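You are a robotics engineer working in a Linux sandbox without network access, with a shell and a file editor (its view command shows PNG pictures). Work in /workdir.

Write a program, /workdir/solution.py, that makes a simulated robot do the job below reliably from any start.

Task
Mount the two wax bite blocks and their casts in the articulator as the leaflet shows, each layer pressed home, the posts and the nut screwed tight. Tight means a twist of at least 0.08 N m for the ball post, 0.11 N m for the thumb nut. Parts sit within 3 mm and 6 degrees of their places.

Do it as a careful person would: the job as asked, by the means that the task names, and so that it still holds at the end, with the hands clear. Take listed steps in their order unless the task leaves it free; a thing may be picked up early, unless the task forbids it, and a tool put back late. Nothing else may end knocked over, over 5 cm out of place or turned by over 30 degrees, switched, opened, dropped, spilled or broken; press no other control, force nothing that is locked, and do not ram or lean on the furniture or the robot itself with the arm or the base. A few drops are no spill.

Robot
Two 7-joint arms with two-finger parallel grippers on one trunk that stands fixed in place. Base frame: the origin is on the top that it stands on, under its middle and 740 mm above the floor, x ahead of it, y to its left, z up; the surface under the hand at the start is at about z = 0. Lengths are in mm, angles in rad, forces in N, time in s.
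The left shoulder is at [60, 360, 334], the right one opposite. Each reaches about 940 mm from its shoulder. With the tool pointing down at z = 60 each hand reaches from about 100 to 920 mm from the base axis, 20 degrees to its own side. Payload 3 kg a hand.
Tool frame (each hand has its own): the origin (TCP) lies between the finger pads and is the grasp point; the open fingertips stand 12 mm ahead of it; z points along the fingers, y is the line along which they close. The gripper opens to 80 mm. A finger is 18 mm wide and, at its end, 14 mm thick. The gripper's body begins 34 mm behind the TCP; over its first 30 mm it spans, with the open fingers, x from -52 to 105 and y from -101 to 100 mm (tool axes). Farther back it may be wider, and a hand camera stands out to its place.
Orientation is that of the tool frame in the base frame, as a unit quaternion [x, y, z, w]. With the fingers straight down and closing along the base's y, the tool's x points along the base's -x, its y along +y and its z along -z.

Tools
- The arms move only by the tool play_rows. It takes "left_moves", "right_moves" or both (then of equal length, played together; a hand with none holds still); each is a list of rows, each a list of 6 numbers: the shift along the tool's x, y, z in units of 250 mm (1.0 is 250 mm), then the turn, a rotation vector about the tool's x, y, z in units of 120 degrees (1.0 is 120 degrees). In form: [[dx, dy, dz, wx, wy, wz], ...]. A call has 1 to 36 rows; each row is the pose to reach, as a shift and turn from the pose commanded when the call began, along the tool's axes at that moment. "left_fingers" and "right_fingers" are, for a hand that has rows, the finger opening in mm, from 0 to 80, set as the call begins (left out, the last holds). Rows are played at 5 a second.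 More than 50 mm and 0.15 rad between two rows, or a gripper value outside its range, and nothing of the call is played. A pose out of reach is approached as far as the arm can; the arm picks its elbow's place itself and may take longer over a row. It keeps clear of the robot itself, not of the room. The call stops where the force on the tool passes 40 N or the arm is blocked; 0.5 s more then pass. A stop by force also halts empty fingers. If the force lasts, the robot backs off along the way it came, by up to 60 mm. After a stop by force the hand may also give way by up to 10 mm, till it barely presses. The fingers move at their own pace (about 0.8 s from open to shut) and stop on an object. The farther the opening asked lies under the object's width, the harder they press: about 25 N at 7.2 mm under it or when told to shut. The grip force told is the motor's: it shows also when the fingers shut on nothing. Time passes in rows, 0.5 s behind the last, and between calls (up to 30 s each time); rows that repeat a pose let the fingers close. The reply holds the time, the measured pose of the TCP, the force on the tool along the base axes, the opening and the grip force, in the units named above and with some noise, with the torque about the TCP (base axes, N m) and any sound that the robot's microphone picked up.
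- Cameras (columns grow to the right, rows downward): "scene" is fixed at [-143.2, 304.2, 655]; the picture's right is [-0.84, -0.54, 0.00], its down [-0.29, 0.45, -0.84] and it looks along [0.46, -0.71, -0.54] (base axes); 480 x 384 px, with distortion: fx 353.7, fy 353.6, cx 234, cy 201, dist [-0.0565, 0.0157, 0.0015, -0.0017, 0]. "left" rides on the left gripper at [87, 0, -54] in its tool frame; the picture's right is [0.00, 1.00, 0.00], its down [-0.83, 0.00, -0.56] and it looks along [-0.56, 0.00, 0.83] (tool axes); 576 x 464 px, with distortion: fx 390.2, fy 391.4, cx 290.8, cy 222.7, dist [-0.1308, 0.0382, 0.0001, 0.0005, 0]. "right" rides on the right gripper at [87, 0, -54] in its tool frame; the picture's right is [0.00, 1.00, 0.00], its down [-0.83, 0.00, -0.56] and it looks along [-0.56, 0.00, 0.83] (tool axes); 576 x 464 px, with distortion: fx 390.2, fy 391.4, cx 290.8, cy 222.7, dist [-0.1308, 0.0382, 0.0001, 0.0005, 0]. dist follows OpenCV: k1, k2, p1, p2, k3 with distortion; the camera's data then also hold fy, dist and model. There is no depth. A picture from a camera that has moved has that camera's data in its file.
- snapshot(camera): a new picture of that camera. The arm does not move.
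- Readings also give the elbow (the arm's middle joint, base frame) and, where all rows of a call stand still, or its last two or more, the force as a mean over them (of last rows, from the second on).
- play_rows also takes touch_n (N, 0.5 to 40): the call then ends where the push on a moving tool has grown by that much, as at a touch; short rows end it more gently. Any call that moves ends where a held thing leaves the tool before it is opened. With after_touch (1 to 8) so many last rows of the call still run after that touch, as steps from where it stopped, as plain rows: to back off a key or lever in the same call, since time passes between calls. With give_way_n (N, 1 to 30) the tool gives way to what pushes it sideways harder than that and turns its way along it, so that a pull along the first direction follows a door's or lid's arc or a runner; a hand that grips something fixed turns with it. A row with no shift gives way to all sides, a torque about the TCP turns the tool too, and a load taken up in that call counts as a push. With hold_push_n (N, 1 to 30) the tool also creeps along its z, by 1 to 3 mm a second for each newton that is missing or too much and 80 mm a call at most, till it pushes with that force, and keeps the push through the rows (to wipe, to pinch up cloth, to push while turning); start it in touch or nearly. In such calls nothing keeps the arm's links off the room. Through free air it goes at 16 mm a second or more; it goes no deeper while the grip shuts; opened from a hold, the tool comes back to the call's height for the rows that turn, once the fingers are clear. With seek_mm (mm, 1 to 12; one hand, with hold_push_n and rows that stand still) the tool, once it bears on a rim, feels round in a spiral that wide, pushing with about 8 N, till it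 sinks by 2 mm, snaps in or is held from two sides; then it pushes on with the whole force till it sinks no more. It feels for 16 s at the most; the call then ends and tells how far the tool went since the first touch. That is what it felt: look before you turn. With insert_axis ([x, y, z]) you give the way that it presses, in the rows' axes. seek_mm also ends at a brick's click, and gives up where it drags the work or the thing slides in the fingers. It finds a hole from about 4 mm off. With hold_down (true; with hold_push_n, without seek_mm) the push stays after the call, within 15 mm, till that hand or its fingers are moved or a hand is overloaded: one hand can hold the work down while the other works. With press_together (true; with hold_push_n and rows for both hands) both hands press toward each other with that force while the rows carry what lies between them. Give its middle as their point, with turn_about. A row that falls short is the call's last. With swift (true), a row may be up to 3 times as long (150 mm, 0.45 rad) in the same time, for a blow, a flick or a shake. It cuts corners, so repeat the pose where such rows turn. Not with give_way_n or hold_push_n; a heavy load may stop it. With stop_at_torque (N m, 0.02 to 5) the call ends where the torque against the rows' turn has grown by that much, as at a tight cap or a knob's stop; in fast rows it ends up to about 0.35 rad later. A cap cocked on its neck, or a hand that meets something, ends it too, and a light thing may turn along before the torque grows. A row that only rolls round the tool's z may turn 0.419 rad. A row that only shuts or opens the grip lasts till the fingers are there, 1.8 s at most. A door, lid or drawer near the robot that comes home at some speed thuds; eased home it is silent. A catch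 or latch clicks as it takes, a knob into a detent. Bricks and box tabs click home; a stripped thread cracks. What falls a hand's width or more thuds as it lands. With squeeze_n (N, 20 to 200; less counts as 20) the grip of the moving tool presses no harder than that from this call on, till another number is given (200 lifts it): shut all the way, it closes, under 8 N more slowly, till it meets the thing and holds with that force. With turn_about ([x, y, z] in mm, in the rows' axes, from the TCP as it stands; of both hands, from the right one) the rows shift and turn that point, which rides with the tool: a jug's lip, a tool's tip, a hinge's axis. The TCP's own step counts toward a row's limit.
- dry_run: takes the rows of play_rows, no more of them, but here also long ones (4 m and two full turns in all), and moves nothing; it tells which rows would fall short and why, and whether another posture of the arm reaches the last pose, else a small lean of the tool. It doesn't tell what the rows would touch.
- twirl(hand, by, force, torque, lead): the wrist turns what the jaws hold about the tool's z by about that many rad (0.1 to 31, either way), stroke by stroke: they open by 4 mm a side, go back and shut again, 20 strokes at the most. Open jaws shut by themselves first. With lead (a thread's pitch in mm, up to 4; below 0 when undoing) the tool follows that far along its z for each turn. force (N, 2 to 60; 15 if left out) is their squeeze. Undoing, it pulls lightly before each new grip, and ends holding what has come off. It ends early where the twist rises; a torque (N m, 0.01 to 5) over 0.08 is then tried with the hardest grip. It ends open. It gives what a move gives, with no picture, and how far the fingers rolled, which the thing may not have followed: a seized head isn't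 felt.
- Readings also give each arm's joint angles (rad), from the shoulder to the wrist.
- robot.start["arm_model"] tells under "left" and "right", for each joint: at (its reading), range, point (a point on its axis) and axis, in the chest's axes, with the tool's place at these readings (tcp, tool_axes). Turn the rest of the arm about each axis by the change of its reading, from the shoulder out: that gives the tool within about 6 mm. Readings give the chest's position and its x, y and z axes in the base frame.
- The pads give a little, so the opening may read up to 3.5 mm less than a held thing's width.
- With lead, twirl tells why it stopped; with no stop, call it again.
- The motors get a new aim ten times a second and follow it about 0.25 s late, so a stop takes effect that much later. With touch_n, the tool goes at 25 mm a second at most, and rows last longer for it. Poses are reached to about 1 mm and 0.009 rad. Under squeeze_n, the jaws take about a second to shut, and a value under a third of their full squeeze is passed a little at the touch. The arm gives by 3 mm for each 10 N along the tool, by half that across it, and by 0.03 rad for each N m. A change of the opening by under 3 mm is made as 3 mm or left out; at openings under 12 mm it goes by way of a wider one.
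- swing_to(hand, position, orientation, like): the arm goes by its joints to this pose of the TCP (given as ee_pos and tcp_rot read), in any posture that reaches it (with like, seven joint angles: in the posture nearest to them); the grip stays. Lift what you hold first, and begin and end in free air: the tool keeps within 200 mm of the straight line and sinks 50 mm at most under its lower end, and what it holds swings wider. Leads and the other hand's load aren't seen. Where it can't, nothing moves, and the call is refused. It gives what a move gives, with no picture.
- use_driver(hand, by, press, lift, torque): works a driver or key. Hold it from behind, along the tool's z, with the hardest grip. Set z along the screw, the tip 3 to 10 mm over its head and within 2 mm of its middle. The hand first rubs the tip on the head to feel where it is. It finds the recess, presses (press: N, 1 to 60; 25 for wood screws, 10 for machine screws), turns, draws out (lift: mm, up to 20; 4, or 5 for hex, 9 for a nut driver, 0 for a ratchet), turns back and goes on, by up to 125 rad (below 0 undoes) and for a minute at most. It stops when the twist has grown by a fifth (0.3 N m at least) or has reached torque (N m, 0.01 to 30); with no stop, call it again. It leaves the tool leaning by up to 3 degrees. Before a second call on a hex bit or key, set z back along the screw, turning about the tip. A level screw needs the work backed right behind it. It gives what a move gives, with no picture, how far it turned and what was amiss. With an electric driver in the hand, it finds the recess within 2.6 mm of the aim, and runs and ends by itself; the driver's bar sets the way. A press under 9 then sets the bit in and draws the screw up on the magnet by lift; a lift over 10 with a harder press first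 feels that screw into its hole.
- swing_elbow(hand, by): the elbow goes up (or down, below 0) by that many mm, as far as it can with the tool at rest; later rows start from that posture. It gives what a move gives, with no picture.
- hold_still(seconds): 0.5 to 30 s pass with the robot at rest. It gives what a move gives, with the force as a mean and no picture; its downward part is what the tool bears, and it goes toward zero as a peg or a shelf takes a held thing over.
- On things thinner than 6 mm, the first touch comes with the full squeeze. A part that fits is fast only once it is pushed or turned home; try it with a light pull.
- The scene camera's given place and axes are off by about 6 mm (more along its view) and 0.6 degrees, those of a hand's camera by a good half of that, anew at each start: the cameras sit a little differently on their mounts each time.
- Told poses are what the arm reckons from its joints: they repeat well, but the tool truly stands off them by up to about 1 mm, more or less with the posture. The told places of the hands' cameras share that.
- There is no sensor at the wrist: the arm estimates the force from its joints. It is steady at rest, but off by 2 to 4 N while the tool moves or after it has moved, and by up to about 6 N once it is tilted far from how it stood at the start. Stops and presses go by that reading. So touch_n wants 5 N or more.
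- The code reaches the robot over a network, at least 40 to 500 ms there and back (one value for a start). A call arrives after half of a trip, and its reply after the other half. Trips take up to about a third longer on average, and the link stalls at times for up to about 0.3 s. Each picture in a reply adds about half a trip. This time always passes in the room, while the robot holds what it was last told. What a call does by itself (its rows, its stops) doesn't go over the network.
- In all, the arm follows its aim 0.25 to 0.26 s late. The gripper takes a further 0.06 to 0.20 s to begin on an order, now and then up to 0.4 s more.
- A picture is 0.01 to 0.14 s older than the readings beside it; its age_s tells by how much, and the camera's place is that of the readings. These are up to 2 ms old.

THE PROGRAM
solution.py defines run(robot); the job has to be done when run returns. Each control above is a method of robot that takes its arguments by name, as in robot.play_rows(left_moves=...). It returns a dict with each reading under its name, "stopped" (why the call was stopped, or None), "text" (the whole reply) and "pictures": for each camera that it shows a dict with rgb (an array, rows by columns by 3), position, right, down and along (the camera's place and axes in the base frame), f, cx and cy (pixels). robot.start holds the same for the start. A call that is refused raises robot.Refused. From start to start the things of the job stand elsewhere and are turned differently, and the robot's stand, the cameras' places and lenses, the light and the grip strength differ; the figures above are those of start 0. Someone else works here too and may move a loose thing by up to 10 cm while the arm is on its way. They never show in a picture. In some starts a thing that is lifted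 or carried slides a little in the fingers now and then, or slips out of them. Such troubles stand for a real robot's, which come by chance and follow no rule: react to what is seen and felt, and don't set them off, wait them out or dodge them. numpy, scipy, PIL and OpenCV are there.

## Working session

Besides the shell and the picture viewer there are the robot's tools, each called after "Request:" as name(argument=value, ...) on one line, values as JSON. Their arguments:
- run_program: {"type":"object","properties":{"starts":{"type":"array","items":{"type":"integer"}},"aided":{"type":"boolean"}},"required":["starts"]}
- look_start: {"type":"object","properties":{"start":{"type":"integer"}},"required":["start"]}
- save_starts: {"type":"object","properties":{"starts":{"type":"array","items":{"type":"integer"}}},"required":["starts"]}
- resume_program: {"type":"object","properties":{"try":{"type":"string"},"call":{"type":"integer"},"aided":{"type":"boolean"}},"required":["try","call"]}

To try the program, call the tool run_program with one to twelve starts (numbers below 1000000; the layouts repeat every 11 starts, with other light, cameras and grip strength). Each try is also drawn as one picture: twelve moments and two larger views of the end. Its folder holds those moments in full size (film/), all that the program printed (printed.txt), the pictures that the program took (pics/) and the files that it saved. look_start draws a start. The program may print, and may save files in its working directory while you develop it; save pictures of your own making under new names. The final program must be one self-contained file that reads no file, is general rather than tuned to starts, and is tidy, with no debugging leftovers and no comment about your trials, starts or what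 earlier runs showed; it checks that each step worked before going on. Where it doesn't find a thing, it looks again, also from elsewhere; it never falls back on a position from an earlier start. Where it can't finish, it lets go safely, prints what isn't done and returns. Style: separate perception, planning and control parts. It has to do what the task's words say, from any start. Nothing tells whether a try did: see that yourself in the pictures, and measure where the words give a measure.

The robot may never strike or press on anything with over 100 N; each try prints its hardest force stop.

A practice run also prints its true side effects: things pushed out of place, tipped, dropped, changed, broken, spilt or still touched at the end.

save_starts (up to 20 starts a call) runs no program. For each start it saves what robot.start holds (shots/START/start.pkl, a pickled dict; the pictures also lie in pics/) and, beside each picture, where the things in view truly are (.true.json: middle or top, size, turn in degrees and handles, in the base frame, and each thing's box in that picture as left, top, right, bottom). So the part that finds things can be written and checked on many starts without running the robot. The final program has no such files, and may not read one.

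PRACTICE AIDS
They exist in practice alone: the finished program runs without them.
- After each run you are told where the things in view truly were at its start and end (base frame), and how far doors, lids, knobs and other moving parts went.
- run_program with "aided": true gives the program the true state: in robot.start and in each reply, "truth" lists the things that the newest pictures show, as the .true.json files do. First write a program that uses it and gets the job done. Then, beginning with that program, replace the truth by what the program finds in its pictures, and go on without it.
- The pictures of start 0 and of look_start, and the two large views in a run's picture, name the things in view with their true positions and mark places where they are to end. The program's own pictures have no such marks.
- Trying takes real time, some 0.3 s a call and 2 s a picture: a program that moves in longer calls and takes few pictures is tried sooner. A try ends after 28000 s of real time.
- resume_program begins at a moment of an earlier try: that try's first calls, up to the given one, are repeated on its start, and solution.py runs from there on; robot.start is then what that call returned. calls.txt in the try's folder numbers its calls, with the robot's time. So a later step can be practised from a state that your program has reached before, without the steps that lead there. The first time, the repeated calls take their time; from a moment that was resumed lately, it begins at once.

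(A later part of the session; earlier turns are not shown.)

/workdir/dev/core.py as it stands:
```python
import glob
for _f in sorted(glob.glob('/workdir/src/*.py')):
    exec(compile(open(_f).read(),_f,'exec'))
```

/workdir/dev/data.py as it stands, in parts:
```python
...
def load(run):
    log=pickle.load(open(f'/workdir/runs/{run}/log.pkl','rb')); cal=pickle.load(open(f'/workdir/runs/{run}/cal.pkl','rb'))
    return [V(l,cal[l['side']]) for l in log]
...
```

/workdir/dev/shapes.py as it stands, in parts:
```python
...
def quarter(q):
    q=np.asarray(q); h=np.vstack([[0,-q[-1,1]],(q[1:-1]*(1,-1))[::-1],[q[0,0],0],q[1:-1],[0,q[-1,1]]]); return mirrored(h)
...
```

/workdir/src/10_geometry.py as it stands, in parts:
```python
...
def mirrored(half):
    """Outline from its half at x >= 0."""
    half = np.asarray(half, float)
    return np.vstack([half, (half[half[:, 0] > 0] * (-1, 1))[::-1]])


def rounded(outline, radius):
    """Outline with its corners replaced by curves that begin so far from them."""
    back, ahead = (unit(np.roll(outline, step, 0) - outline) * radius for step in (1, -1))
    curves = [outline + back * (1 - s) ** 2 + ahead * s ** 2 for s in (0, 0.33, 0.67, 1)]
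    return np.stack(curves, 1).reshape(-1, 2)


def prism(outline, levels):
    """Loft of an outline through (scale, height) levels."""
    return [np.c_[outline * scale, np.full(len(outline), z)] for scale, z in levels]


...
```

```bash
cd /workdir && cat dev/kin.py dev/shapes.py dev/e6.py dev/data.py dev/show.py
```

```text
import numpy as np, pickle
from scipy.spatial.transform import Rotation as Rot
def rotv(a,t):
    x,y,z=a; K=np.array([[0,-z,y],[z,0,-x],[-y,x,0]])
    return np.eye(3)+np.sin(t)*K+(1-np.cos(t))*K@K
class Kin:
    def __init__(s,start,side):
        m=start['arm_model'][side]; c=np.array(start['chest position']); A=np.array(start['chest axes']).T
        s.at=np.array(m['at']); s.rng=np.array(m['range'])
        s.pt=np.array(m['point'])@A.T+c; ax=np.array(m['axis'])@A.T; s.ax=ax/np.linalg.norm(ax,axis=1)[:,None]
        s.tcp=A@np.array(m['tcp'])+c; s.R=Rot.from_matrix(A@np.array(m['tool_axes']).T).as_matrix()
    def fk(s,q):
        R=np.eye(3); t=np.zeros(3); P=[];A=[]
        for i in range(7):
            P.append(R@s.pt[i]+t); A.append(R@s.ax[i])
            Ri=rotv(s.ax[i],q[i]-s.at[i]); t=t+R@(s.pt[i]-Ri@s.pt[i]); R=R@Ri
        return R@s.tcp+t,R@s.R,np.array(P),np.array(A)
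    def ik(s,p,R,q,it=60):
        q=np.array(q,float)
        for _ in range(it):
            pp,RR,P,A=s.fk(q)
            e=np.r_[(p-pp)/300,Rot.from_matrix(R@RR.T).as_rotvec()]
            if np.abs(e).max()<1e-4: return q
            J=np.vstack([np.cross(A,pp-P).T/300,A.T])
            dq=J.T@np.linalg.solve(J@J.T+1e-3*np.eye(6),e)
            dq*=min(1,0.4/np.abs(dq).max())
            q=np.clip(q+dq,s.rng[:,0],s.rng[:,1])
        return None
if __name__=='__main__':
    np.set_printoptions(precision=2,suppress=True,linewidth=200)
    st=pickle.load(open('shots/0/start.pkl','rb')); k=Kin(st,'right')
    for side in('left','right'):
        kk=Kin(st,side); p,R,P,A=kk.fk(np.zeros(7)); print(p,R,P,A)
    rng=np.random.default_rng(0)
    DOWN=np.diag([-1.,1,-1])
    for r,z in((130,15),(165,15),(165,150),(165,260),(230,15),(230,130),(230,200),(280,130)):
        sols=[]
        for i in range(150):
            q0=rng.uniform(k.rng[:,0],k.rng[:,1]); yaw=rng.uniform(-np.pi,np.pi)
            q=k.ik(np.array([60+r,-360,z]),rotv([0,0,1],yaw)@DOWN,q0)
            if q is not None: sols.append(q)
        sols=np.array(sols); print(r,z,len(sols))
        if len(sols):
            m=np.minimum(sols-k.rng[:,0],k.rng[:,1]-sols)[:,:6].min(1)
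            for i in np.argsort(-m)[:4]: print('   ',sols[i],round(m[i],2),k.fk(sols[i])[2][[3,5]].ravel())
import sys; sys.path.insert(0,'/workdir/dev')
from core import *
import pickle,json,os
from show import sheet
np.set_printoptions(precision=2,suppress=True,linewidth=200)
def loadv(run):
    log=pickle.load(open(f'/workdir/runs/{run}/log.pkl','rb')); cal=pickle.load(open(f'/workdir/runs/{run}/cal.pkl','rb')); out=[]
    for l in log:
        c=cal[l['side']]; v=View(l['pic'],pose_of(c[:3],spin(c[3:]/1000)),l['w']); v.tag=l['tag']; v.side=l['side']; v.run=run; out.append(v)
    return out
def truth(s):
    T={}
    for c in('scene','left','right'):
        for t in json.load(open(f'/workdir/shots/{s}/pics/000_{c}.true.json'))['things']: T[t['name']]=t
    return T
def draw(view,items,size=None,out=380,gamma=0.75):
    """items: (mesh,pose,others)"""
    L=[outline(view,m,p,o,1.5) for m,p,o in items]; px=np.vstack([l.pixels for l in L])
    if len(px)==0: return np.zeros((out,out,3),np.uint8)
    c=(px.min(0)+px.max(0))/2; r=(px.max(0)-px.min(0)).max()/2*1.15+4 if size is None else size; s=out/2/r
    M=np.array([[-s,0,out/2+s*c[0]],[0,-s,out/2+s*c[1]]])
    im=cv2.warpAffine((255*(view.rgb/255)**gamma).astype(np.uint8),M,(out,out),flags=cv2.INTER_CUBIC)
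    for q in px@M[:,:2].T+M[:,2]:
        x,y=np.rint(q).astype(int)
        if 0<=x<out and 0<=y<out: im[y,x]=(255,255,0)
    return im
def flat(P): return np.concatenate([np.ravel(v) for v in P.values()]).astype(float)
def unflat(P,x):
    o={};i=0
    for k,v in P.items():
        v=np.array(v,float); o[k]=x[i:i+v.size].reshape(v.shape); i+=v.size
    return o
def fit_shape(build,P,groups,prior=2.0,widths=(4,3,3,2,2,1.5,1.5,1,1,1,1),posesd=(5,5,0.4,.02,.02,5),viewsd=0.12,fixed=()):
    """groups: list of dict(views,pose,others(view))"""
    x0=flat(P); x=x0.copy(); n=len(x)
    sd=flat({k:np.full(np.shape(v),1e-3 if k in fixed else prior) for k,v in P.items()})
    steps=[np.zeros(6) for g in groups]
    for w in widths:
        M=build(unflat(P,x)); dV=np.stack([(build(unflat(P,x+0.01*e)).points-M.points)/0.01 for e in np.eye(n)],-1)
        N=n+6*len(groups); H=np.zeros((N,N)); b=np.zeros(N); sup=[]
        for gi,g in enumerate(groups):
            T=g['pose']@nudge(steps[gi])
            for v in g['views']:
                Tv=g['at'](v)@T if 'at' in g else T
                ln=outline(v,M,Tv,g['others'](v) if 'others' in g else [],3.0)
                if len(ln.points)<5: continue
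                G=np.stack([((v.project(apply(Tv,ln.points+0.01*e))-ln.pixels)*ln.normals).sum(1)/0.01 for e in np.eye(3)],1)
                dX=dV[ln.edges[:,0]]*(1-ln.shares[:,:,None])+dV[ln.edges[:,1]]*ln.shares[:,:,None]
                J=np.zeros((len(G),N)); J[:,:n]=np.einsum('ik,ikn->in',G,dX)
                J[:,n+6*gi:n+6*gi+6]=np.c_[G,np.cross(ln.points,G)*np.pi/180]
                off,wt=edge_peaks(edge_profiles(v,ln.pixels,ln.normals,12))
                m=wt*np.exp(-0.5*(off/w)**2); f=m.sum(1); t=(m*off).sum(1)/np.maximum(f,1e-9); tr=f/(f+0.25)/(w*0.6)**2/3
                Jv=G*viewsd; A=np.linalg.inv(Jv.T@(Jv*tr[:,None])+np.eye(3)); B=J.T@(Jv*tr[:,None])
                H+=J.T@(J*tr[:,None])-B@A@B.T; b+=J.T@(tr*t)-B@A@(Jv.T@(tr*t)); sup.append((wt*(np.abs(off)<1.5)).max(1).mean())
        pr=1/np.r_[sd,np.concatenate([g.get('sd',posesd) for g in groups])]**2
        d=np.linalg.solve(H+np.diag(pr),b-pr*np.r_[x-x0,np.concatenate(steps)]); x+=d[:n]
        for gi in range(len(groups)): steps[gi]+=d[n+6*gi:n+6*gi+6]
    print('support',np.mean(sup).round(2),'steps',[s.round(1).tolist() for s in steps])
    for g,s in zip(groups,steps): g['pose']=g['pose']@nudge(s)
    return unflat(P,x)
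def pp(P): print({k:np.round(v,1).tolist() for k,v in P.items()})
def superellipse(n=20,p=3.2):
    a=np.arange(n)*2*np.pi/n; return np.c_[35*np.sign(np.cos(a))*np.abs(np.cos(a))**(2/p),29*np.sign(np.sin(a))*np.abs(np.sin(a))**(2/p)]
KEYS=[(18,13),(-18,13),(0,-16)]
def keys(z,K=KEYS): return [lathe([(3.5,z),(3.2,z+2.5),(2,z+5)],x,y,10) for x,y in K]
def quarter(q):
    q=np.asarray(q); h=np.vstack([[0,-q[-1,1]],(q[1:-1]*(1,-1))[::-1],[q[0,0],0],q[1:-1],[0,q[-1,1]]]); return mirrored(h)
def mir0(h):
    h=np.array(h,float); h[np.abs(h[:,0])<0.8,0]=0; return mirrored(h)
def arch(a): a=np.array(a,float); a[0,0]=0; return a
Q=[(35,0),(33.8,12.5),(30.5,19.7),(24.5,25),(15.3,28),(0,29)]
SH={
'base':('articulator base',5,lambda p:Mesh(prism(rounded(mirrored(p['half']),4),[(1,0),(1,p['z'])]),lathe([(p['r'],p['z']),(p['r'],p['z']+0.1)]),
        *keys(p['z']),lathe([(3.9,p['z']),(3.6,p['z']+3),(2.2,p['z']+6)],0,p['peg'],10),*[lathe([(3,p['z']),(3,22),(2,23)],s*p['stud'][0],p['stud'][1],10) for s in(1,-1)]),
        dict(half=[(22,-90),(40,-20),(40,35),(66,46),(66,80)],z=12,r=6.8,peg=-68,stud=(50,64))),
'arm':('articulator top arm',2.5,lambda p:Mesh(prism(rounded(mirrored(p['half']),3),[(1,p['z'][0]),(1,p['z'][1])]),*[lathe([(p['r'],p['z'][1]),(p['r'],p['z'][1]+0.1)],0,y,12) for y in(0,*p['holes'])],
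        *[lathe([(p['sock'][2],0),(p['sock'][2],p['z'][0])],s*p['sock'][0],p['sock'][1],12) for s in(1,-1)],lathe([(p['bush'][0],p['bush'][1]),(p['bush'][0],p['z'][0])],0,p['holes'][1],12)),
        dict(half=[(12,-81),(16,-30),(16,40),(62,52),(62,76)],z=(9,17),r=3.6,holes=(18,-68),sock=(50,64,8),bush=(7,0))),
'white':('white-topped mounting plate',0,lambda p:Mesh(prism(quarter(p['q']),[(1,0),(1,p['z0'])]),prism(quarter(p['q']),[(s/35,z) for s,z in p['lv']]),*keys(p['lv'][-1][1])),
        dict(q=Q,z0=5,lv=[(34.5,5),(32,12),(34.3,18.5),(34.3,20)])),
'blue':('blue-topped mounting plate',0,lambda p:Mesh(prism(quarter(p['q']),[(1,p['z'][0]),(1,p['z'][1])]),prism(quarter(p['q']),[(s/35,z) for s,z in p['lv']]),
        *keys(p['z'][1],[(0,p['key'])]),lathe([(3,p['z'][1]),(3,36),(2,37)],0,0,10)),
        dict(q=Q,z=(15,20),key=18,lv=[(34.3,0),(34.3,2),(32,8),(34.5,15)])),
'keyed':('keyed master cast',-0.5,lambda p:Mesh(prism(mirrored(np.vstack([[0,p['tip']],p['half']])),[(1,p['z'][0]),(1,p['z'][1])]),*keys(p['z'][1]),
        sweep([(0,-20),(7,-17.5),(13,-11),(17.5,-2),(20.5,9),(22,21)],[(6.5,p['z'][0]),(4.5,2),(0,0),(-4.5,2),(-6.5,p['z'][0])],1,11)),
        dict(tip=-30.4,half=[(19,-25.2),(33,2),(33,20),(25,28.5)],z=(8,21))),
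'shoe':('horseshoe bite block',0,lambda p:Mesh(sweep(arch(p['arch']),p['skirt'],1),sweep(arch(p['arch']),p['rim'],p['end']/40)),
        dict(arch=[(0,-15.3),(8.5,-12.3),(14.8,-4.3),(18.8,5.3),(21.3,15.7),(22.8,26.5)],skirt=[(9.3,0),(8,4),(-8,4),(-9.3,0)],rim=[(8,3),(6.5,13),(6.3,18.5),(4,21),(-3.5,21),(-5.5,18.5),(-5.5,13),(-8,3)],end=37.5)),
'palate':('palate bite block',0,lambda p:Mesh(sweep(arch(p['arch']),p['skirt'],1),sweep(arch(p['arch']),p['rim'],p['end']/40),
        [mirrored(p['dome'])@np.array([[1,0,0],[0,0,1.]])*(s,1,1)+(0,y,0) for s,y in((0.3,-8),(1,p['dy']))]),
        dict(arch=[(0,-15.3),(8.5,-12.3),(14.8,-4.3),(18.8,5.3),(21.3,15.7),(22.8,26.5)],skirt=[(9.3,17),(7,11),(-7,11),(-9.3,17)],rim=[(7,11),(6,2),(4,0),(-4,0),(-6,2),(-7,11)],end=37.5,dome=[(15,15),(7,20)],dy=24)),
'cast':('horseshoe master cast',-1,lambda p:Mesh(prism(mirrored(np.vstack([[0,p['tip']],p['half']])),[(1,0),(1,p['z'])]),sweep(arch(p['arch']),p['land'],1,21,p['swell']),sweep(arch(p['arch']),p['ridge'],p['end']/40,17),
        *[[np.c_[s*(p['heel'][i,0]+p['heel'][i,1]*np.cos(np.arange(8)*np.pi/4)),np.full(8,p['heel'][i,2]),p['heel'][i,3]+p['heel'][i,4]*np.sin(np.arange(8)*np.pi/4)] for i in range(3)] for s in(1,-1)]),
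        dict(tip=-30.4,half=[(19,-25.2),(33,2),(33,20),(25,28.5)],z=6,arch=[(0,-21),(8.5,-18),(14.8,-10),(18.8,0),(21.3,11),(22.8,23)],land=[(9,6),(13,16),(11,20),(-9,20),(-11,16),(-9,6)],swell=np.zeros(21),
        ridge=[(7,20),(5.5,25),(2,27.8),(-2,27.8),(-5.5,25),(-7,20)],end=37.5,heel=[(23.5,12,22,15,7),(23.5,10,29,15,6),(23.5,5,34.5,14,4)])),
'table':('incisal table',0,lambda p:Mesh(lathe(p['prof'],sides=28)),dict(prof=[(15,0),(15,9),(16,9.3),(16,13)])),
'nut':('thumb nut',0,lambda p:Mesh(lathe(p['prof'],sides=24),lathe([(p['r'],p['prof'][-1][1]),(p['r'],p['prof'][-1][1]+0.1)],sides=12)),dict(prof=[(12.3,0),(13,1),(13,14),(12.3,15)],r=3)),
}
if __name__=='__main__':
    DS=[(loadv('006_start3'),truth(3)),(loadv('007_start7'),truth(7))]
    store=pickle.load(open('dev/shapes.pkl','rb')) if os.path.exists('dev/shapes.pkl') else {}
    FB=Mesh(block((-11,11),(38,68),(-40,14)),block((-11,11),(-68,-38),(-40,14)))
    ims=[]
    for key in sys.argv[1:]:
        name,oy,build,P=SH[key]; groups=[]
        for Vs,T in DS:
            t=T[name]; p0=pose_of([*t['centre'][:2],0])@turn('z',t['yaw'])@shift(0,oy if key in('base','arm') else -oy,0)
            for side in('left','right'):
                vs=[v for v in Vs if v.side==side and np.linalg.norm(v.camera[:3,3]-t['centre'])<(290 if key=='palate' else 225) and v.inside(v.project(np.array(t['centre'])),30) and(key=='palate' or v.tag==name or np.linalg.norm(v.camera[:3,3]-t['centre'])<190)]
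                if vs:
                    f=fit_edges([(v,build(unflat(P,flat(P))),[(FB,v.tool)]) for v in vs[:8]],p0,(1.5,1.5,.3,.02,.02,1))
                    groups.append(dict(views=vs,pose=f.pose,p0=p0,others=lambda v:[(FB,v.tool)]))
        print('==',key,[len(g['views']) for g in groups])
        P2=fit_shape(build,P,groups,prior=1.5); pp(P2); M=build(P2); print('bbox',M.points.min(0),M.points.max(0))
        print('vs truth',[np.r_[(inverse(g['p0'])@g['pose'])[:3,3],yaw_of(inverse(g['p0'])@g['pose'])].round(1).tolist() for g in groups])
        store[key]=P2
        al=[(v,g) for g in groups for v in g['views'] if v.tag==name or key=='palate']; al.sort(key=lambda a:a[0].camera[2,2])
        ims+=[draw(al[i][0],[(M,al[i][1]['pose'],[])]) for i in np.linspace(0,len(al)-1,5).astype(int)]
    pickle.dump(store,open('dev/shapes.pkl','wb')); sheet(ims,5,'/tmp/a.png')
import sys; sys.path.insert(0,'/workdir/dev')
from lib1 import *
def run(robot):
    a=A(robot,'right'); l=A(robot,'left'); l.move([400,300,350],DOWN); a.last=l.last
    a.see('scene')
    def trial(n,tag,off,yaw,w,sq,tilt=0):
        p,R=a.frame(n); G=R@rz(yaw)@ry(tilt)@DOWN; g=p+R@off
        print('==',n,tag,sq)
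        a.move(g+[0,0,60],G,fingers=w); a.fine(g,G,step=15); a.rep('at')
        a.still(8,fingers=0,squeeze_n=sq); a.rep('grip'); a.see(); a.pt(n)
        a.rel([0,0,20],2); a.rep('lift'); a.see(); a.pt(n); a.rel([0,0,-20],4); a.still(6,fingers=w); a.rel([0,0,60],3); a.see(); a.pt(n)
    n='horseshoe bite block'
    a.move([400,-100,250],DOWN); a.move([430,0,150],DOWN)
    trial(n,'wall',[22,12,18],90-15,22,20)
    trial(n,'front',[0,-8,18],0,42,20)
    trial(n,'across front',[0,-4,18],90,80,20)
    trial(n,'across',[0,12,18],90,80,20)
    trial(n,'wall',[22,12,18],90-15,22,200)
    trial(n,'front',[0,-8,18],0,42,200)
    trial(n,'across',[0,12,18],90,80,23)
    a.move([400,-100,250],DOWN)
    n='palate bite block'
    p,R=a.frame(n)
    a.move([300,-200,220],rz(-90)@DOWN)
    trial(n,'frontback',[0,0,18],0,70,20,25)
    trial(n,'frontback',[0,0,18],0,70,200,25)
import pickle,json,numpy as np,cv2,sys
from scipy.spatial.transform import Rotation as Rot
sys.path.insert(0,'/workdir/dev')
from ba import campose,KD
from show import sheet
def rz(a): return Rot.from_euler('z',a,degrees=True).as_matrix()
class V:
    def __init__(s,l,cal):
        s.l=l; s.pic=l['pic']; s.rgb=l['pic']['rgb']; t,R=campose(s.pic); s.K,s.D=KD(s.pic); s.tag=l['tag']; s.side=l['side']
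        s.t=t+R@cal[:3]; s.R=R@Rot.from_rotvec(cal[3:]/1000).as_matrix()
    def proj(s,X):
        c=(np.asarray(X,float).reshape(-1,3)-s.t)@s.R
        return cv2.projectPoints(c[:,None],np.zeros(3),np.zeros(3),s.K,s.D)[0][:,0]
def load(run):
    log=pickle.load(open(f'/workdir/runs/{run}/log.pkl','rb')); cal=pickle.load(open(f'/workdir/runs/{run}/cal.pkl','rb'))
    return [V(l,cal[l['side']]) for l in log]
def truth(s):
    T={}
    for c in('scene','left','right'):
        for t in json.load(open(f'/workdir/shots/{s}/pics/000_{c}.true.json'))['things']: T[t['name']]=t
    return T
def rect(v,o,a,b,ha,hb,s,grid=10,gamma=0.7):
    """plane through o with axes a (right), b (up)"""
    u=np.arange(-ha*s,ha*s)/s; w=-np.arange(-hb*s,hb*s)/s
    U,W=np.meshgrid(u,w); X=o+U[...,None]*a+W[...,None]*b
    px=v.proj(X).reshape(U.shape+(2,)).astype(np.float32)
    im=cv2.remap(v.rgb,px[...,0],px[...,1],cv2.INTER_CUBIC); im=(255*(im/255)**gamma).astype(np.uint8)
    ov=im.copy()
    for g in np.arange(-200,201,grid):
        x=int((g+ha)*s); y=int((hb-g)*s); c=(255,255,0) if g==0 else (0,0,0)
        cv2.line(ov,(x,0),(x,im.shape[0]),c,1); cv2.line(ov,(0,y),(im.shape[1],y),c,1)
    im=cv2.addWeighted(im,0.75,ov,0.25,0)
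    for g in np.arange(-200,201,grid):
        cv2.putText(im,str(g),(int((g+ha)*s)+1,10),0,0.33,(255,255,0)); cv2.putText(im,str(g),(0,int((hb-g)*s)-1),0,0.33,(255,255,0))
    return im
import pickle,sys,numpy as np,cv2
from PIL import Image
def crop(l,c,size):
    p=l['pic']; d=np.array(c)-p['position']; z=d@p['along']
    u=d@p['right']/z*p['f']+p['cx']; v=d@p['down']/z*p['f']+p['cy']; r=size/2/z*p['f']
    s=380/(2*r)
    M=np.array([[-s,0,190+s*u],[0,-s,190+s*v]])
    return cv2.warpAffine(p['rgb'],M,(380,380),flags=cv2.INTER_CUBIC)
def sheet(ims,cols,out):
    ims=list(ims)
    while len(ims)%cols: ims.append(np.zeros_like(ims[0]))
    Image.fromarray(np.vstack([np.hstack(ims[i:i+cols]) for i in range(0,len(ims),cols)])).save(out)
if __name__=='__main__':
    log=pickle.load(open('runs/006_start3/log.pkl','rb'))
    ims=[]
    for n,c,s in(('white-topped mounting plate',[158,-108,13],100),('horseshoe master cast',[320,-16,14],100),('horseshoe bite block',[461,-2,10],90)):
        L=[(i,l) for i,l in enumerate(log) if l['tag']==n]
        print(n,[(i,np.round(l['pic']['along'],1).tolist()) for i,l in L])
        ims+=[crop(l,c,s) for i,l in (L[:1]+L[-4:])]
    sheet(ims,5,'/tmp/a.png')
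```

```bash
cd /workdir && python3 dev/shapes.py base arm white blue
```

```text
== base [13, 4, 5]
support 0.72 steps [[0.0, -0.1, 2.6, 0.0, 0.0, 0.0], [0.0, 0.0, 2.5, -0.0, -0.0, -0.0], [-0.1, 0.1, 2.6, -0.0, -0.1, 0.1]]
{'half': [[22.0, -89.9], [40.1, -19.6], [40.0, 34.5], [66.3, 47.0], [65.6, 79.9]], 'z': 9.5, 'r': 6.8, 'peg': -68.1, 'stud': [50.1, 64.1]}
bbox [-66.22 -89.92   0.  ] [66.22 79.94 23.  ]
vs truth [[0.2, -0.3, 3.3, 0.2], [1.6, 0.8, 3.7, -0.2], [-0.1, 0.7, 4.6, -0.2]]
== arm [9, 9]
support 0.75 steps [[-0.0, 0.1, 0.0, 0.0, -0.0, 0.0], [-0.1, 0.1, 0.1, 0.0, -0.0, 0.0]]
{'half': [[12.2, -80.8], [16.2, -22.2], [15.9, 39.6], [62.1, 52.5], [61.5, 75.9]], 'z': [9.3, 16.9], 'r': 3.4, 'holes': [18.0, -68.0], 'sock': [50.0, 64.0, 10.2], 'bush': [8.8, -0.1]}
bbox [-62.03 -80.8   -0.07] [62.03 75.87 16.96]
vs truth [[-0.0, -0.0, 0.0, 0.1], [0.6, -0.4, 0.3, 0.1]]
== white [10, 6]
support 0.86 steps [[-0.0, 0.1, 0.1, 0.1, -0.0, -0.0], [-0.2, 0.0, 0.3, -0.0, 0.0, -0.0]]
{'q': [[34.7, 0.0], [33.5, 12.7], [29.9, 19.9], [24.0, 24.8], [15.2, 27.8], [0.0, 28.8]], 'z0': 6.7, 'lv': [[35.0, 6.7], [32.9, 13.5], [34.6, 19.7], [34.1, 20.0]]}
bbox [-34.71 -28.82   0.  ] [34.71 28.82 24.99]
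vs truth [[-0.4, -0.1, 0.2, 0.0], [1.6, -0.1, 0.7, -0.5]]
== blue [7, 8]
support 0.88 steps [[0.0, 0.0, -0.0, 0.0, -0.0, 0.0], [-0.0, 0.0, -0.2, 0.0, -0.0, 0.0]]
{'q': [[34.9, 0.0], [33.7, 12.8], [30.1, 19.9], [24.1, 24.9], [15.4, 27.9], [0.0, 29.0]], 'z': [14.8, 20.3], 'key': 18.4, 'lv': [[35.1, 0.9], [35.1, 6.4], [31.0, 9.6], [34.8, 14.6]]}
bbox [-35.02 -29.04   0.94] [35.02 29.04 37.  ]
vs truth [[0.9, 0.2, -0.1, -0.5], [-0.5, 0.1, 0.7, 0.2]]
```

View /workdir/start0/pics/000_scene.png

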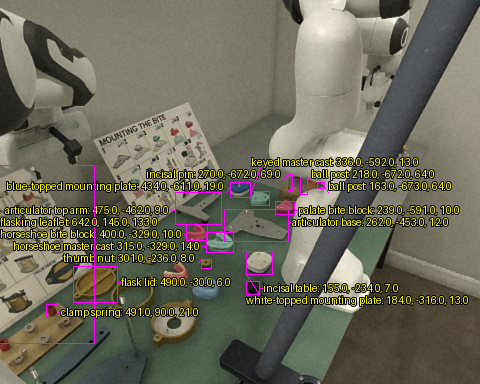

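View /tmp/a.png

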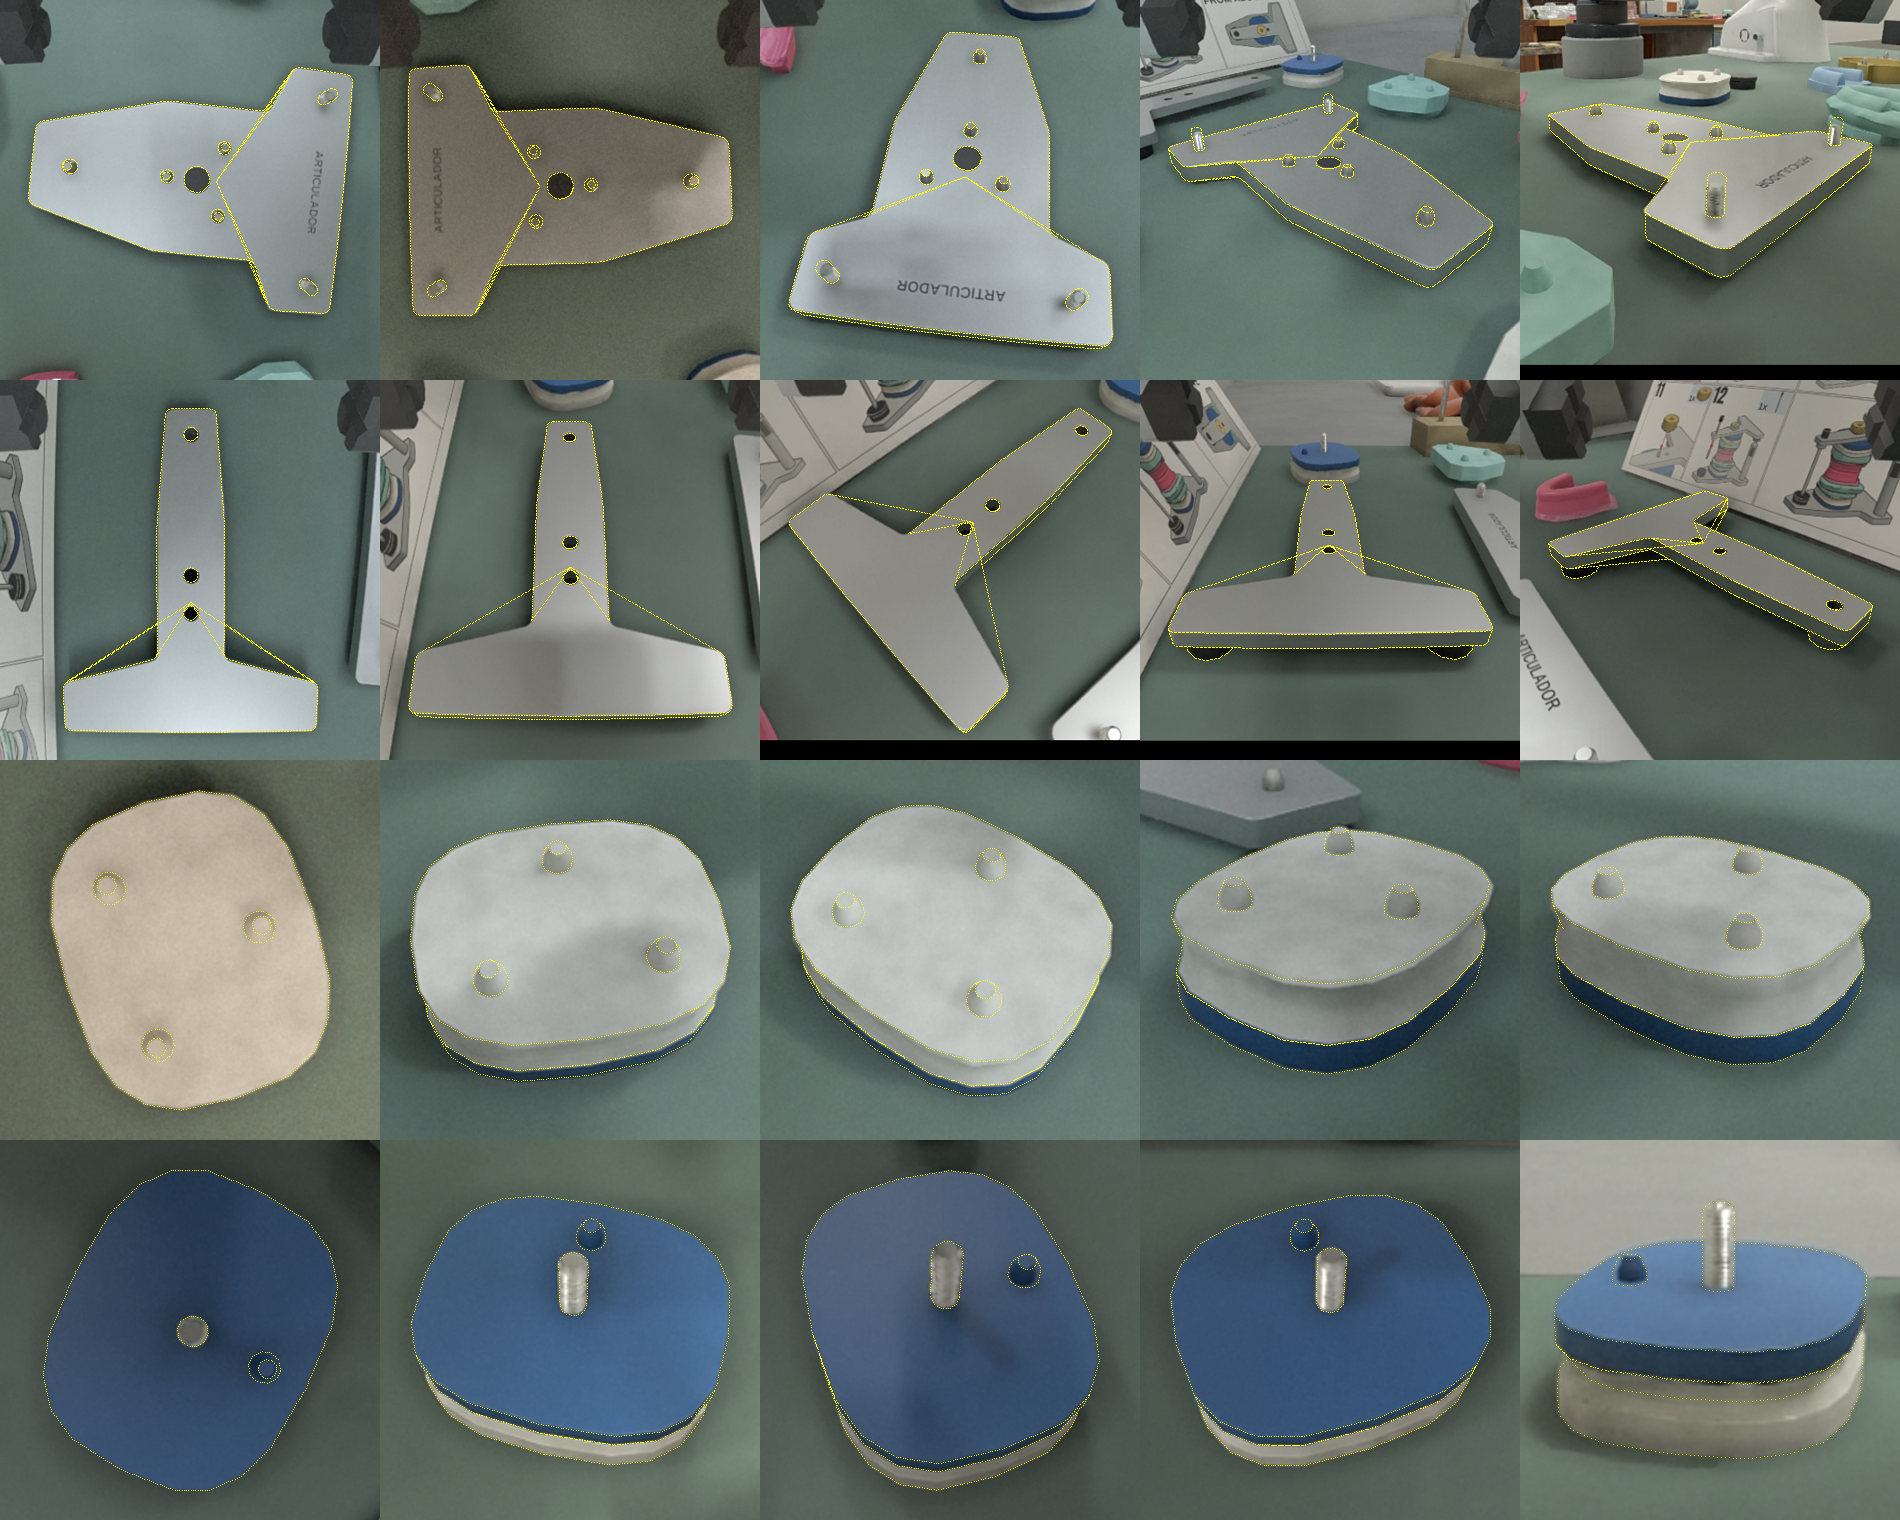

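```bash
cd /workdir && python3 - <<'E'
import re
s=open('dev/shapes.py').read()
s=s.replace("prism(rounded(mirrored(p['half']),4),[(1,0),(1,p['z'])])","slab(rounded(mirrored(p['half']),4),p['z0'],p['z'])").replace("z=12,r=6.8","z0=3,z=13,r=6.8")
s=s.replace("[(3,p['z']),(3,22),(2,23)]","[(3,p['z']),(3,p['sz']-1),(2,p['sz'])]").replace("peg=-68,stud","sz=24,peg=-68,stud")
s=s.replace("prism(rounded(mirrored(p['half']),3),[(1,p['z'][0]),(1,p['z'][1])])","slab(rounded(mirrored(p['half']),3),*p['z'])").replace("sock=(50,64,8),bush=(7,0)","sock=(50,64,10),bush=(9,0)")
s=s.replace("def quarter(q)","def slab(o,a,b): return np.array(prism(o-(0,60),[(1e-3,a),(1,a),(1,b),(1e-3,b)]))+(0,60,0)\ndef quarter(q)")
s=s.replace("lv=[(34.3,0),(34.3,2),(32,8),(34.5,15)]","lv=[(34.5,0),(35,1.5),(35,6.5),(32,10),(34.5,15)]")
open('dev/shapes.py','w').write(s)
E
python3 dev/shapes.py base arm table nut; python3 - <<'E'
import pickle,json,numpy as np
np.set_printoptions(precision=1,suppress=True,linewidth=200)
S=pickle.load(open('/workdir/dev/shapes.pkl','rb'))
for k in('cast','shoe','palate','keyed'): print(k,{a:np.round(b,1).tolist() for a,b in S[k].items()})
for t in json.load(open('/workdir/shots/3/pics/000_scene.true.json'))['things']: print(t)
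E
```

```text
== base [13, 4, 5]
support 0.87 steps [[0.0, -0.0, -0.0, 0.0, 0.0, 0.0], [-0.0, 0.0, -0.1, -0.0, -0.0, -0.0], [-0.1, 0.2, -0.0, -0.0, -0.1, 0.0]]
{'half': [[22.0, -89.9], [40.0, -20.0], [40.0, 35.1], [66.2, 46.2], [65.6, 79.9]], 'z0': 3.5, 'z': 13.0, 'r': 6.8, 'sz': 22.1, 'peg': -68.1, 'stud': [50.1, 64.2]}
bbox [-66.11 -89.9    3.51] [66.11 79.91 22.13]
vs truth [[0.1, -0.3, -0.1, 0.2], [1.6, 0.8, 0.4, -0.2], [-0.1, 0.7, 1.2, -0.2]]
== arm [9, 9]
support 0.91 steps [[-0.0, 0.1, -0.0, 0.0, -0.0, 0.0], [-0.1, 0.0, 0.1, 0.0, -0.0, 0.0]]
{'half': [[11.9, -80.9], [16.0, -31.0], [16.0, 39.9], [62.1, 52.1], [61.5, 75.9]], 'z': [9.3, 16.9], 'r': 3.4, 'holes': [18.0, -68.0], 'sock': [50.0, 64.0, 10.2], 'bush': [8.8, -0.0]}
bbox [-61.99 -80.87  -0.05] [61.99 75.89 17.  ]
vs truth [[-0.0, -0.0, 0.0, 0.1], [0.6, -0.4, 0.3, 0.0]]
== table [9, 5]
support 0.74 steps [[0.0, -0.0, -0.2, -0.0, -0.0, -1.0], [-0.0, -0.0, -0.1, 0.0, -0.0, 0.4]]
{'prof': [[14.9, 0.4], [13.5, 7.8], [12.3, 6.4], [16.0, 13.2]]}
bbox [-16.05 -16.05   0.41] [16.05 16.05 13.18]
vs truth [[0.4, 0.4, -0.2, -1.1], [-1.2, -0.4, 0.1, 0.4]]
== nut [17, 2]
support 0.92 steps [[-0.4, 0.2, 0.2, -0.0, -0.0, -0.0], [0.0, 0.0, -0.2, 0.0, 0.0, 0.3]]
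{'prof': [[7.9, -3.8], [13.3, 4.5], [13.0, 14.3], [13.0, 14.7]], 'r': 3.2}
bbox [-13.41 -13.41  -3.81] [13.41 13.41 14.81]
vs truth [[0.6, 0.5, 0.4, -0.1], [-1.3, -0.2, 1.0, 0.5]]
cast {'tip': -30.5, 'half': [[19.0, -24.9], [33.0, 2.0], [32.9, 19.9], [24.8, 28.5]], 'z': 6.8, 'arch': [[0.0, -22.5], [8.5, -18.6], [15.2, -9.1], [19.8, 1.8], [22.2, 11.2], [23.5, 23.9]], 'land': [[8.2, 6.6], [12.8, 14.9], [12.1, 17.6], [-7.9, 19.8], [-12.2, 15.0], [-8.1, 6.7]], 'swell': [-0.3, 0.3, 1.3, 0.4, -0.2, -0.2, -0.4, 0.3, -0.5, 0.5, 0.3, 0.5, -0.1, 0.4, -0.1, -1.1, -1.2, -0.2, 0.2, 0.3, -0.1], 'ridge': [[6.4, 19.4], [4.8, 24.9], [3.0, 26.4], [-3.8, 26.4], [-4.3, 25.3], [-7.7, 19.6]], 'end': 36.2, 'heel': [[23.1, 13.3, 21.0, 15.1, 7.6], [23.8, 9.9, 29.0, 14.6, 4.9], [24.2, 5.5, 33.6, 11.6, 5.5]]}
shoe {'arch': [[0.0, -15.4], [7.2, -12.4], [14.1, -4.7], [18.4, 4.6], [21.5, 15.2], [23.6, 27.1]], 'skirt': [[9.3, 0.9], [8.3, 5.8], [-7.9, 7.4], [-9.8, 1.4]], 'rim': [[8.3, 5.8], [5.0, 14.7], [6.1, 16.7], [4.4, 20.1], [-5.5, 20.2], [-6.7, 16.5], [-6.0, 12.0], [-9.9, 1.4]], 'end': 37.0}
palate {'arch': [[0.0, -15.0], [8.0, -11.4], [14.5, -4.5], [19.0, 6.1], [21.7, 15.7], [23.5, 27.8]], 'skirt': [[9.3, 18.4], [7.0, 13.8], [-6.1, 10.1], [-9.5, 18.0]], 'rim': [[6.7, 13.8], [4.9, 2.0], [4.2, -0.2], [-4.6, -0.9], [-6.4, 2.3], [-6.6, 11.4]], 'end': 37.5, 'dome': [[15.1, 17.9], [6.3, 18.3]], 'dy': 26.0}
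keyed {'tip': -30.3, 'half': [[19.0, -24.9], [33.0, 2.0], [32.9, 20.0], [25.0, 28.5]], 'z': [8.8, 21.3]}
{'name': 'articulator base', 'centre': [302.0, -163.0, 12.0], 'size': [132.0, 170.0, 23.0], 'yaw': -96.0, 'tilt': 0, 'foot_top_z': [0.0, 23.0], 'box': [161, 190, 244, 259]}
{'name': 'articulator top arm', 'centre': [475.0, -162.0, 9.0], 'size': [124.0, 157.0, 17.0], 'yaw': 0.0, 'tilt': 0, 'foot_top_z': [0.0, 17.0], 'box': [109, 166, 177, 226]}
{'name': 'incisal pin', 'centre': [346.0, -383.0, 69.0], 'size': [14.0, 14.0, 127.0], 'yaw': -81.0, 'tilt': 3, 'foot_top_z': [6.0, 133.0], 'box': [249, 122, 257, 154]}
{'name': 'white-topped mounting plate', 'centre': [158.0, -108.0, 13.0], 'size': [70.0, 58.0, 25.0], 'yaw': -81.0, 'tilt': 0, 'foot_top_z': [0.0, 25.0], 'box': [230, 265, 263, 301]}
{'name': 'horseshoe master cast', 'centre': [320.0, -16.0, 14.0], 'size': [72.0, 70.0, 28.0], 'yaw': -98.0, 'tilt': 0, 'foot_top_z': [0.0, 28.0], 'box': [134, 251, 172, 287]}
{'name': 'horseshoe bite block', 'centre': [461.0, -2.0, 10.0], 'size': [65.0, 51.0, 21.0], 'yaw': -78.0, 'tilt': 0, 'foot_top_z': [0.0, 21.0], 'box': [88, 225, 117, 253]}
{'name': 'palate bite block', 'centre': [212.0, -298.0, 10.0], 'size': [65.0, 51.0, 21.0], 'yaw': -100.0, 'tilt': 0, 'foot_top_z': [0.0, 21.0], 'box': [259, 194, 287, 217]}
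{'name': 'keyed master cast', 'centre': [343.0, -299.0, 13.0], 'size': [66.0, 59.0, 26.0], 'yaw': -88.0, 'tilt': 0, 'foot_top_z': [0.0, 26.0], 'box': [215, 166, 244, 191]}
{'name': 'blue-topped mounting plate', 'centre': [477.0, -305.0, 19.0], 'size': [70.0, 58.0, 37.0], 'yaw': -71.0, 'tilt': 0, 'foot_top_z': [0.0, 37.0], 'box': [177, 141, 204, 168]}
{'name': 'ball post', 'centre': [241.0, -399.0, 64.0], 'size': [18.0, 18.0, 116.0], 'yaw': 99.0, 'tilt': 0, 'foot_top_z': [6.0, 122.0], 'box': [287, 143, 298, 172]}
{'name': 'ball post', 'centre': [295.0, -390.0, 64.0], 'size': [18.0, 18.0, 116.0], 'yaw': 99.0, 'tilt': 0, 'foot_top_z': [6.0, 122.0], 'box': [266, 134, 276, 164]}
{'name': 'incisal table', 'centre': [138.0, 9.0, 7.0], 'size': [32.0, 32.0, 13.0], 'yaw': 115.0, 'tilt': 0, 'foot_top_z': [0.0, 13.0], 'box': [210, 325, 226, 343]}
{'name': 'thumb nut', 'centre': [430.0, 64.0, 8.0], 'size': [26.0, 26.0, 15.0], 'yaw': 90.0, 'tilt': 0, 'foot_top_z': [0.0, 15.0], 'box': [85, 263, 98, 277]}
{'name': 'post holder', 'centre': [295.0, -390.0, 17.0], 'size': [44.0, 156.0, 34.0], 'yaw': -81.0, 'tilt': 0, 'foot_top_z': [0.0, 34.0], 'box': [237, 144, 303, 188]}
{'name': 'bite leaflet', 'centre': [642.0, -160.0, 133.0], 'size': [420.0, 193.0, 265.0], 'yaw': -90.0, 'tilt': 0, 'foot_top_z': [0.0, 265.0], 'box': [-22, 21, 187, 238]}
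{'name': 'orange towel', 'centre': [251.0, -583.0, 18.0], 'corners': [[130.0, -623.0, 10.0], [321.0, -685.0, 12.0], [321.0, -507.0, 12.0], [235.0, -440.0, 3.0]], 'top_z': 61.0, 'own_corners': [[272.0, -569.0, 3.0], [321.0, -685.0, 12.0], [185.0, -613.0, 6.0], [235.0, -440.0, 3.0]], 'lies_open': 0.34, 'box': [285, 98, 346, 168]}
```

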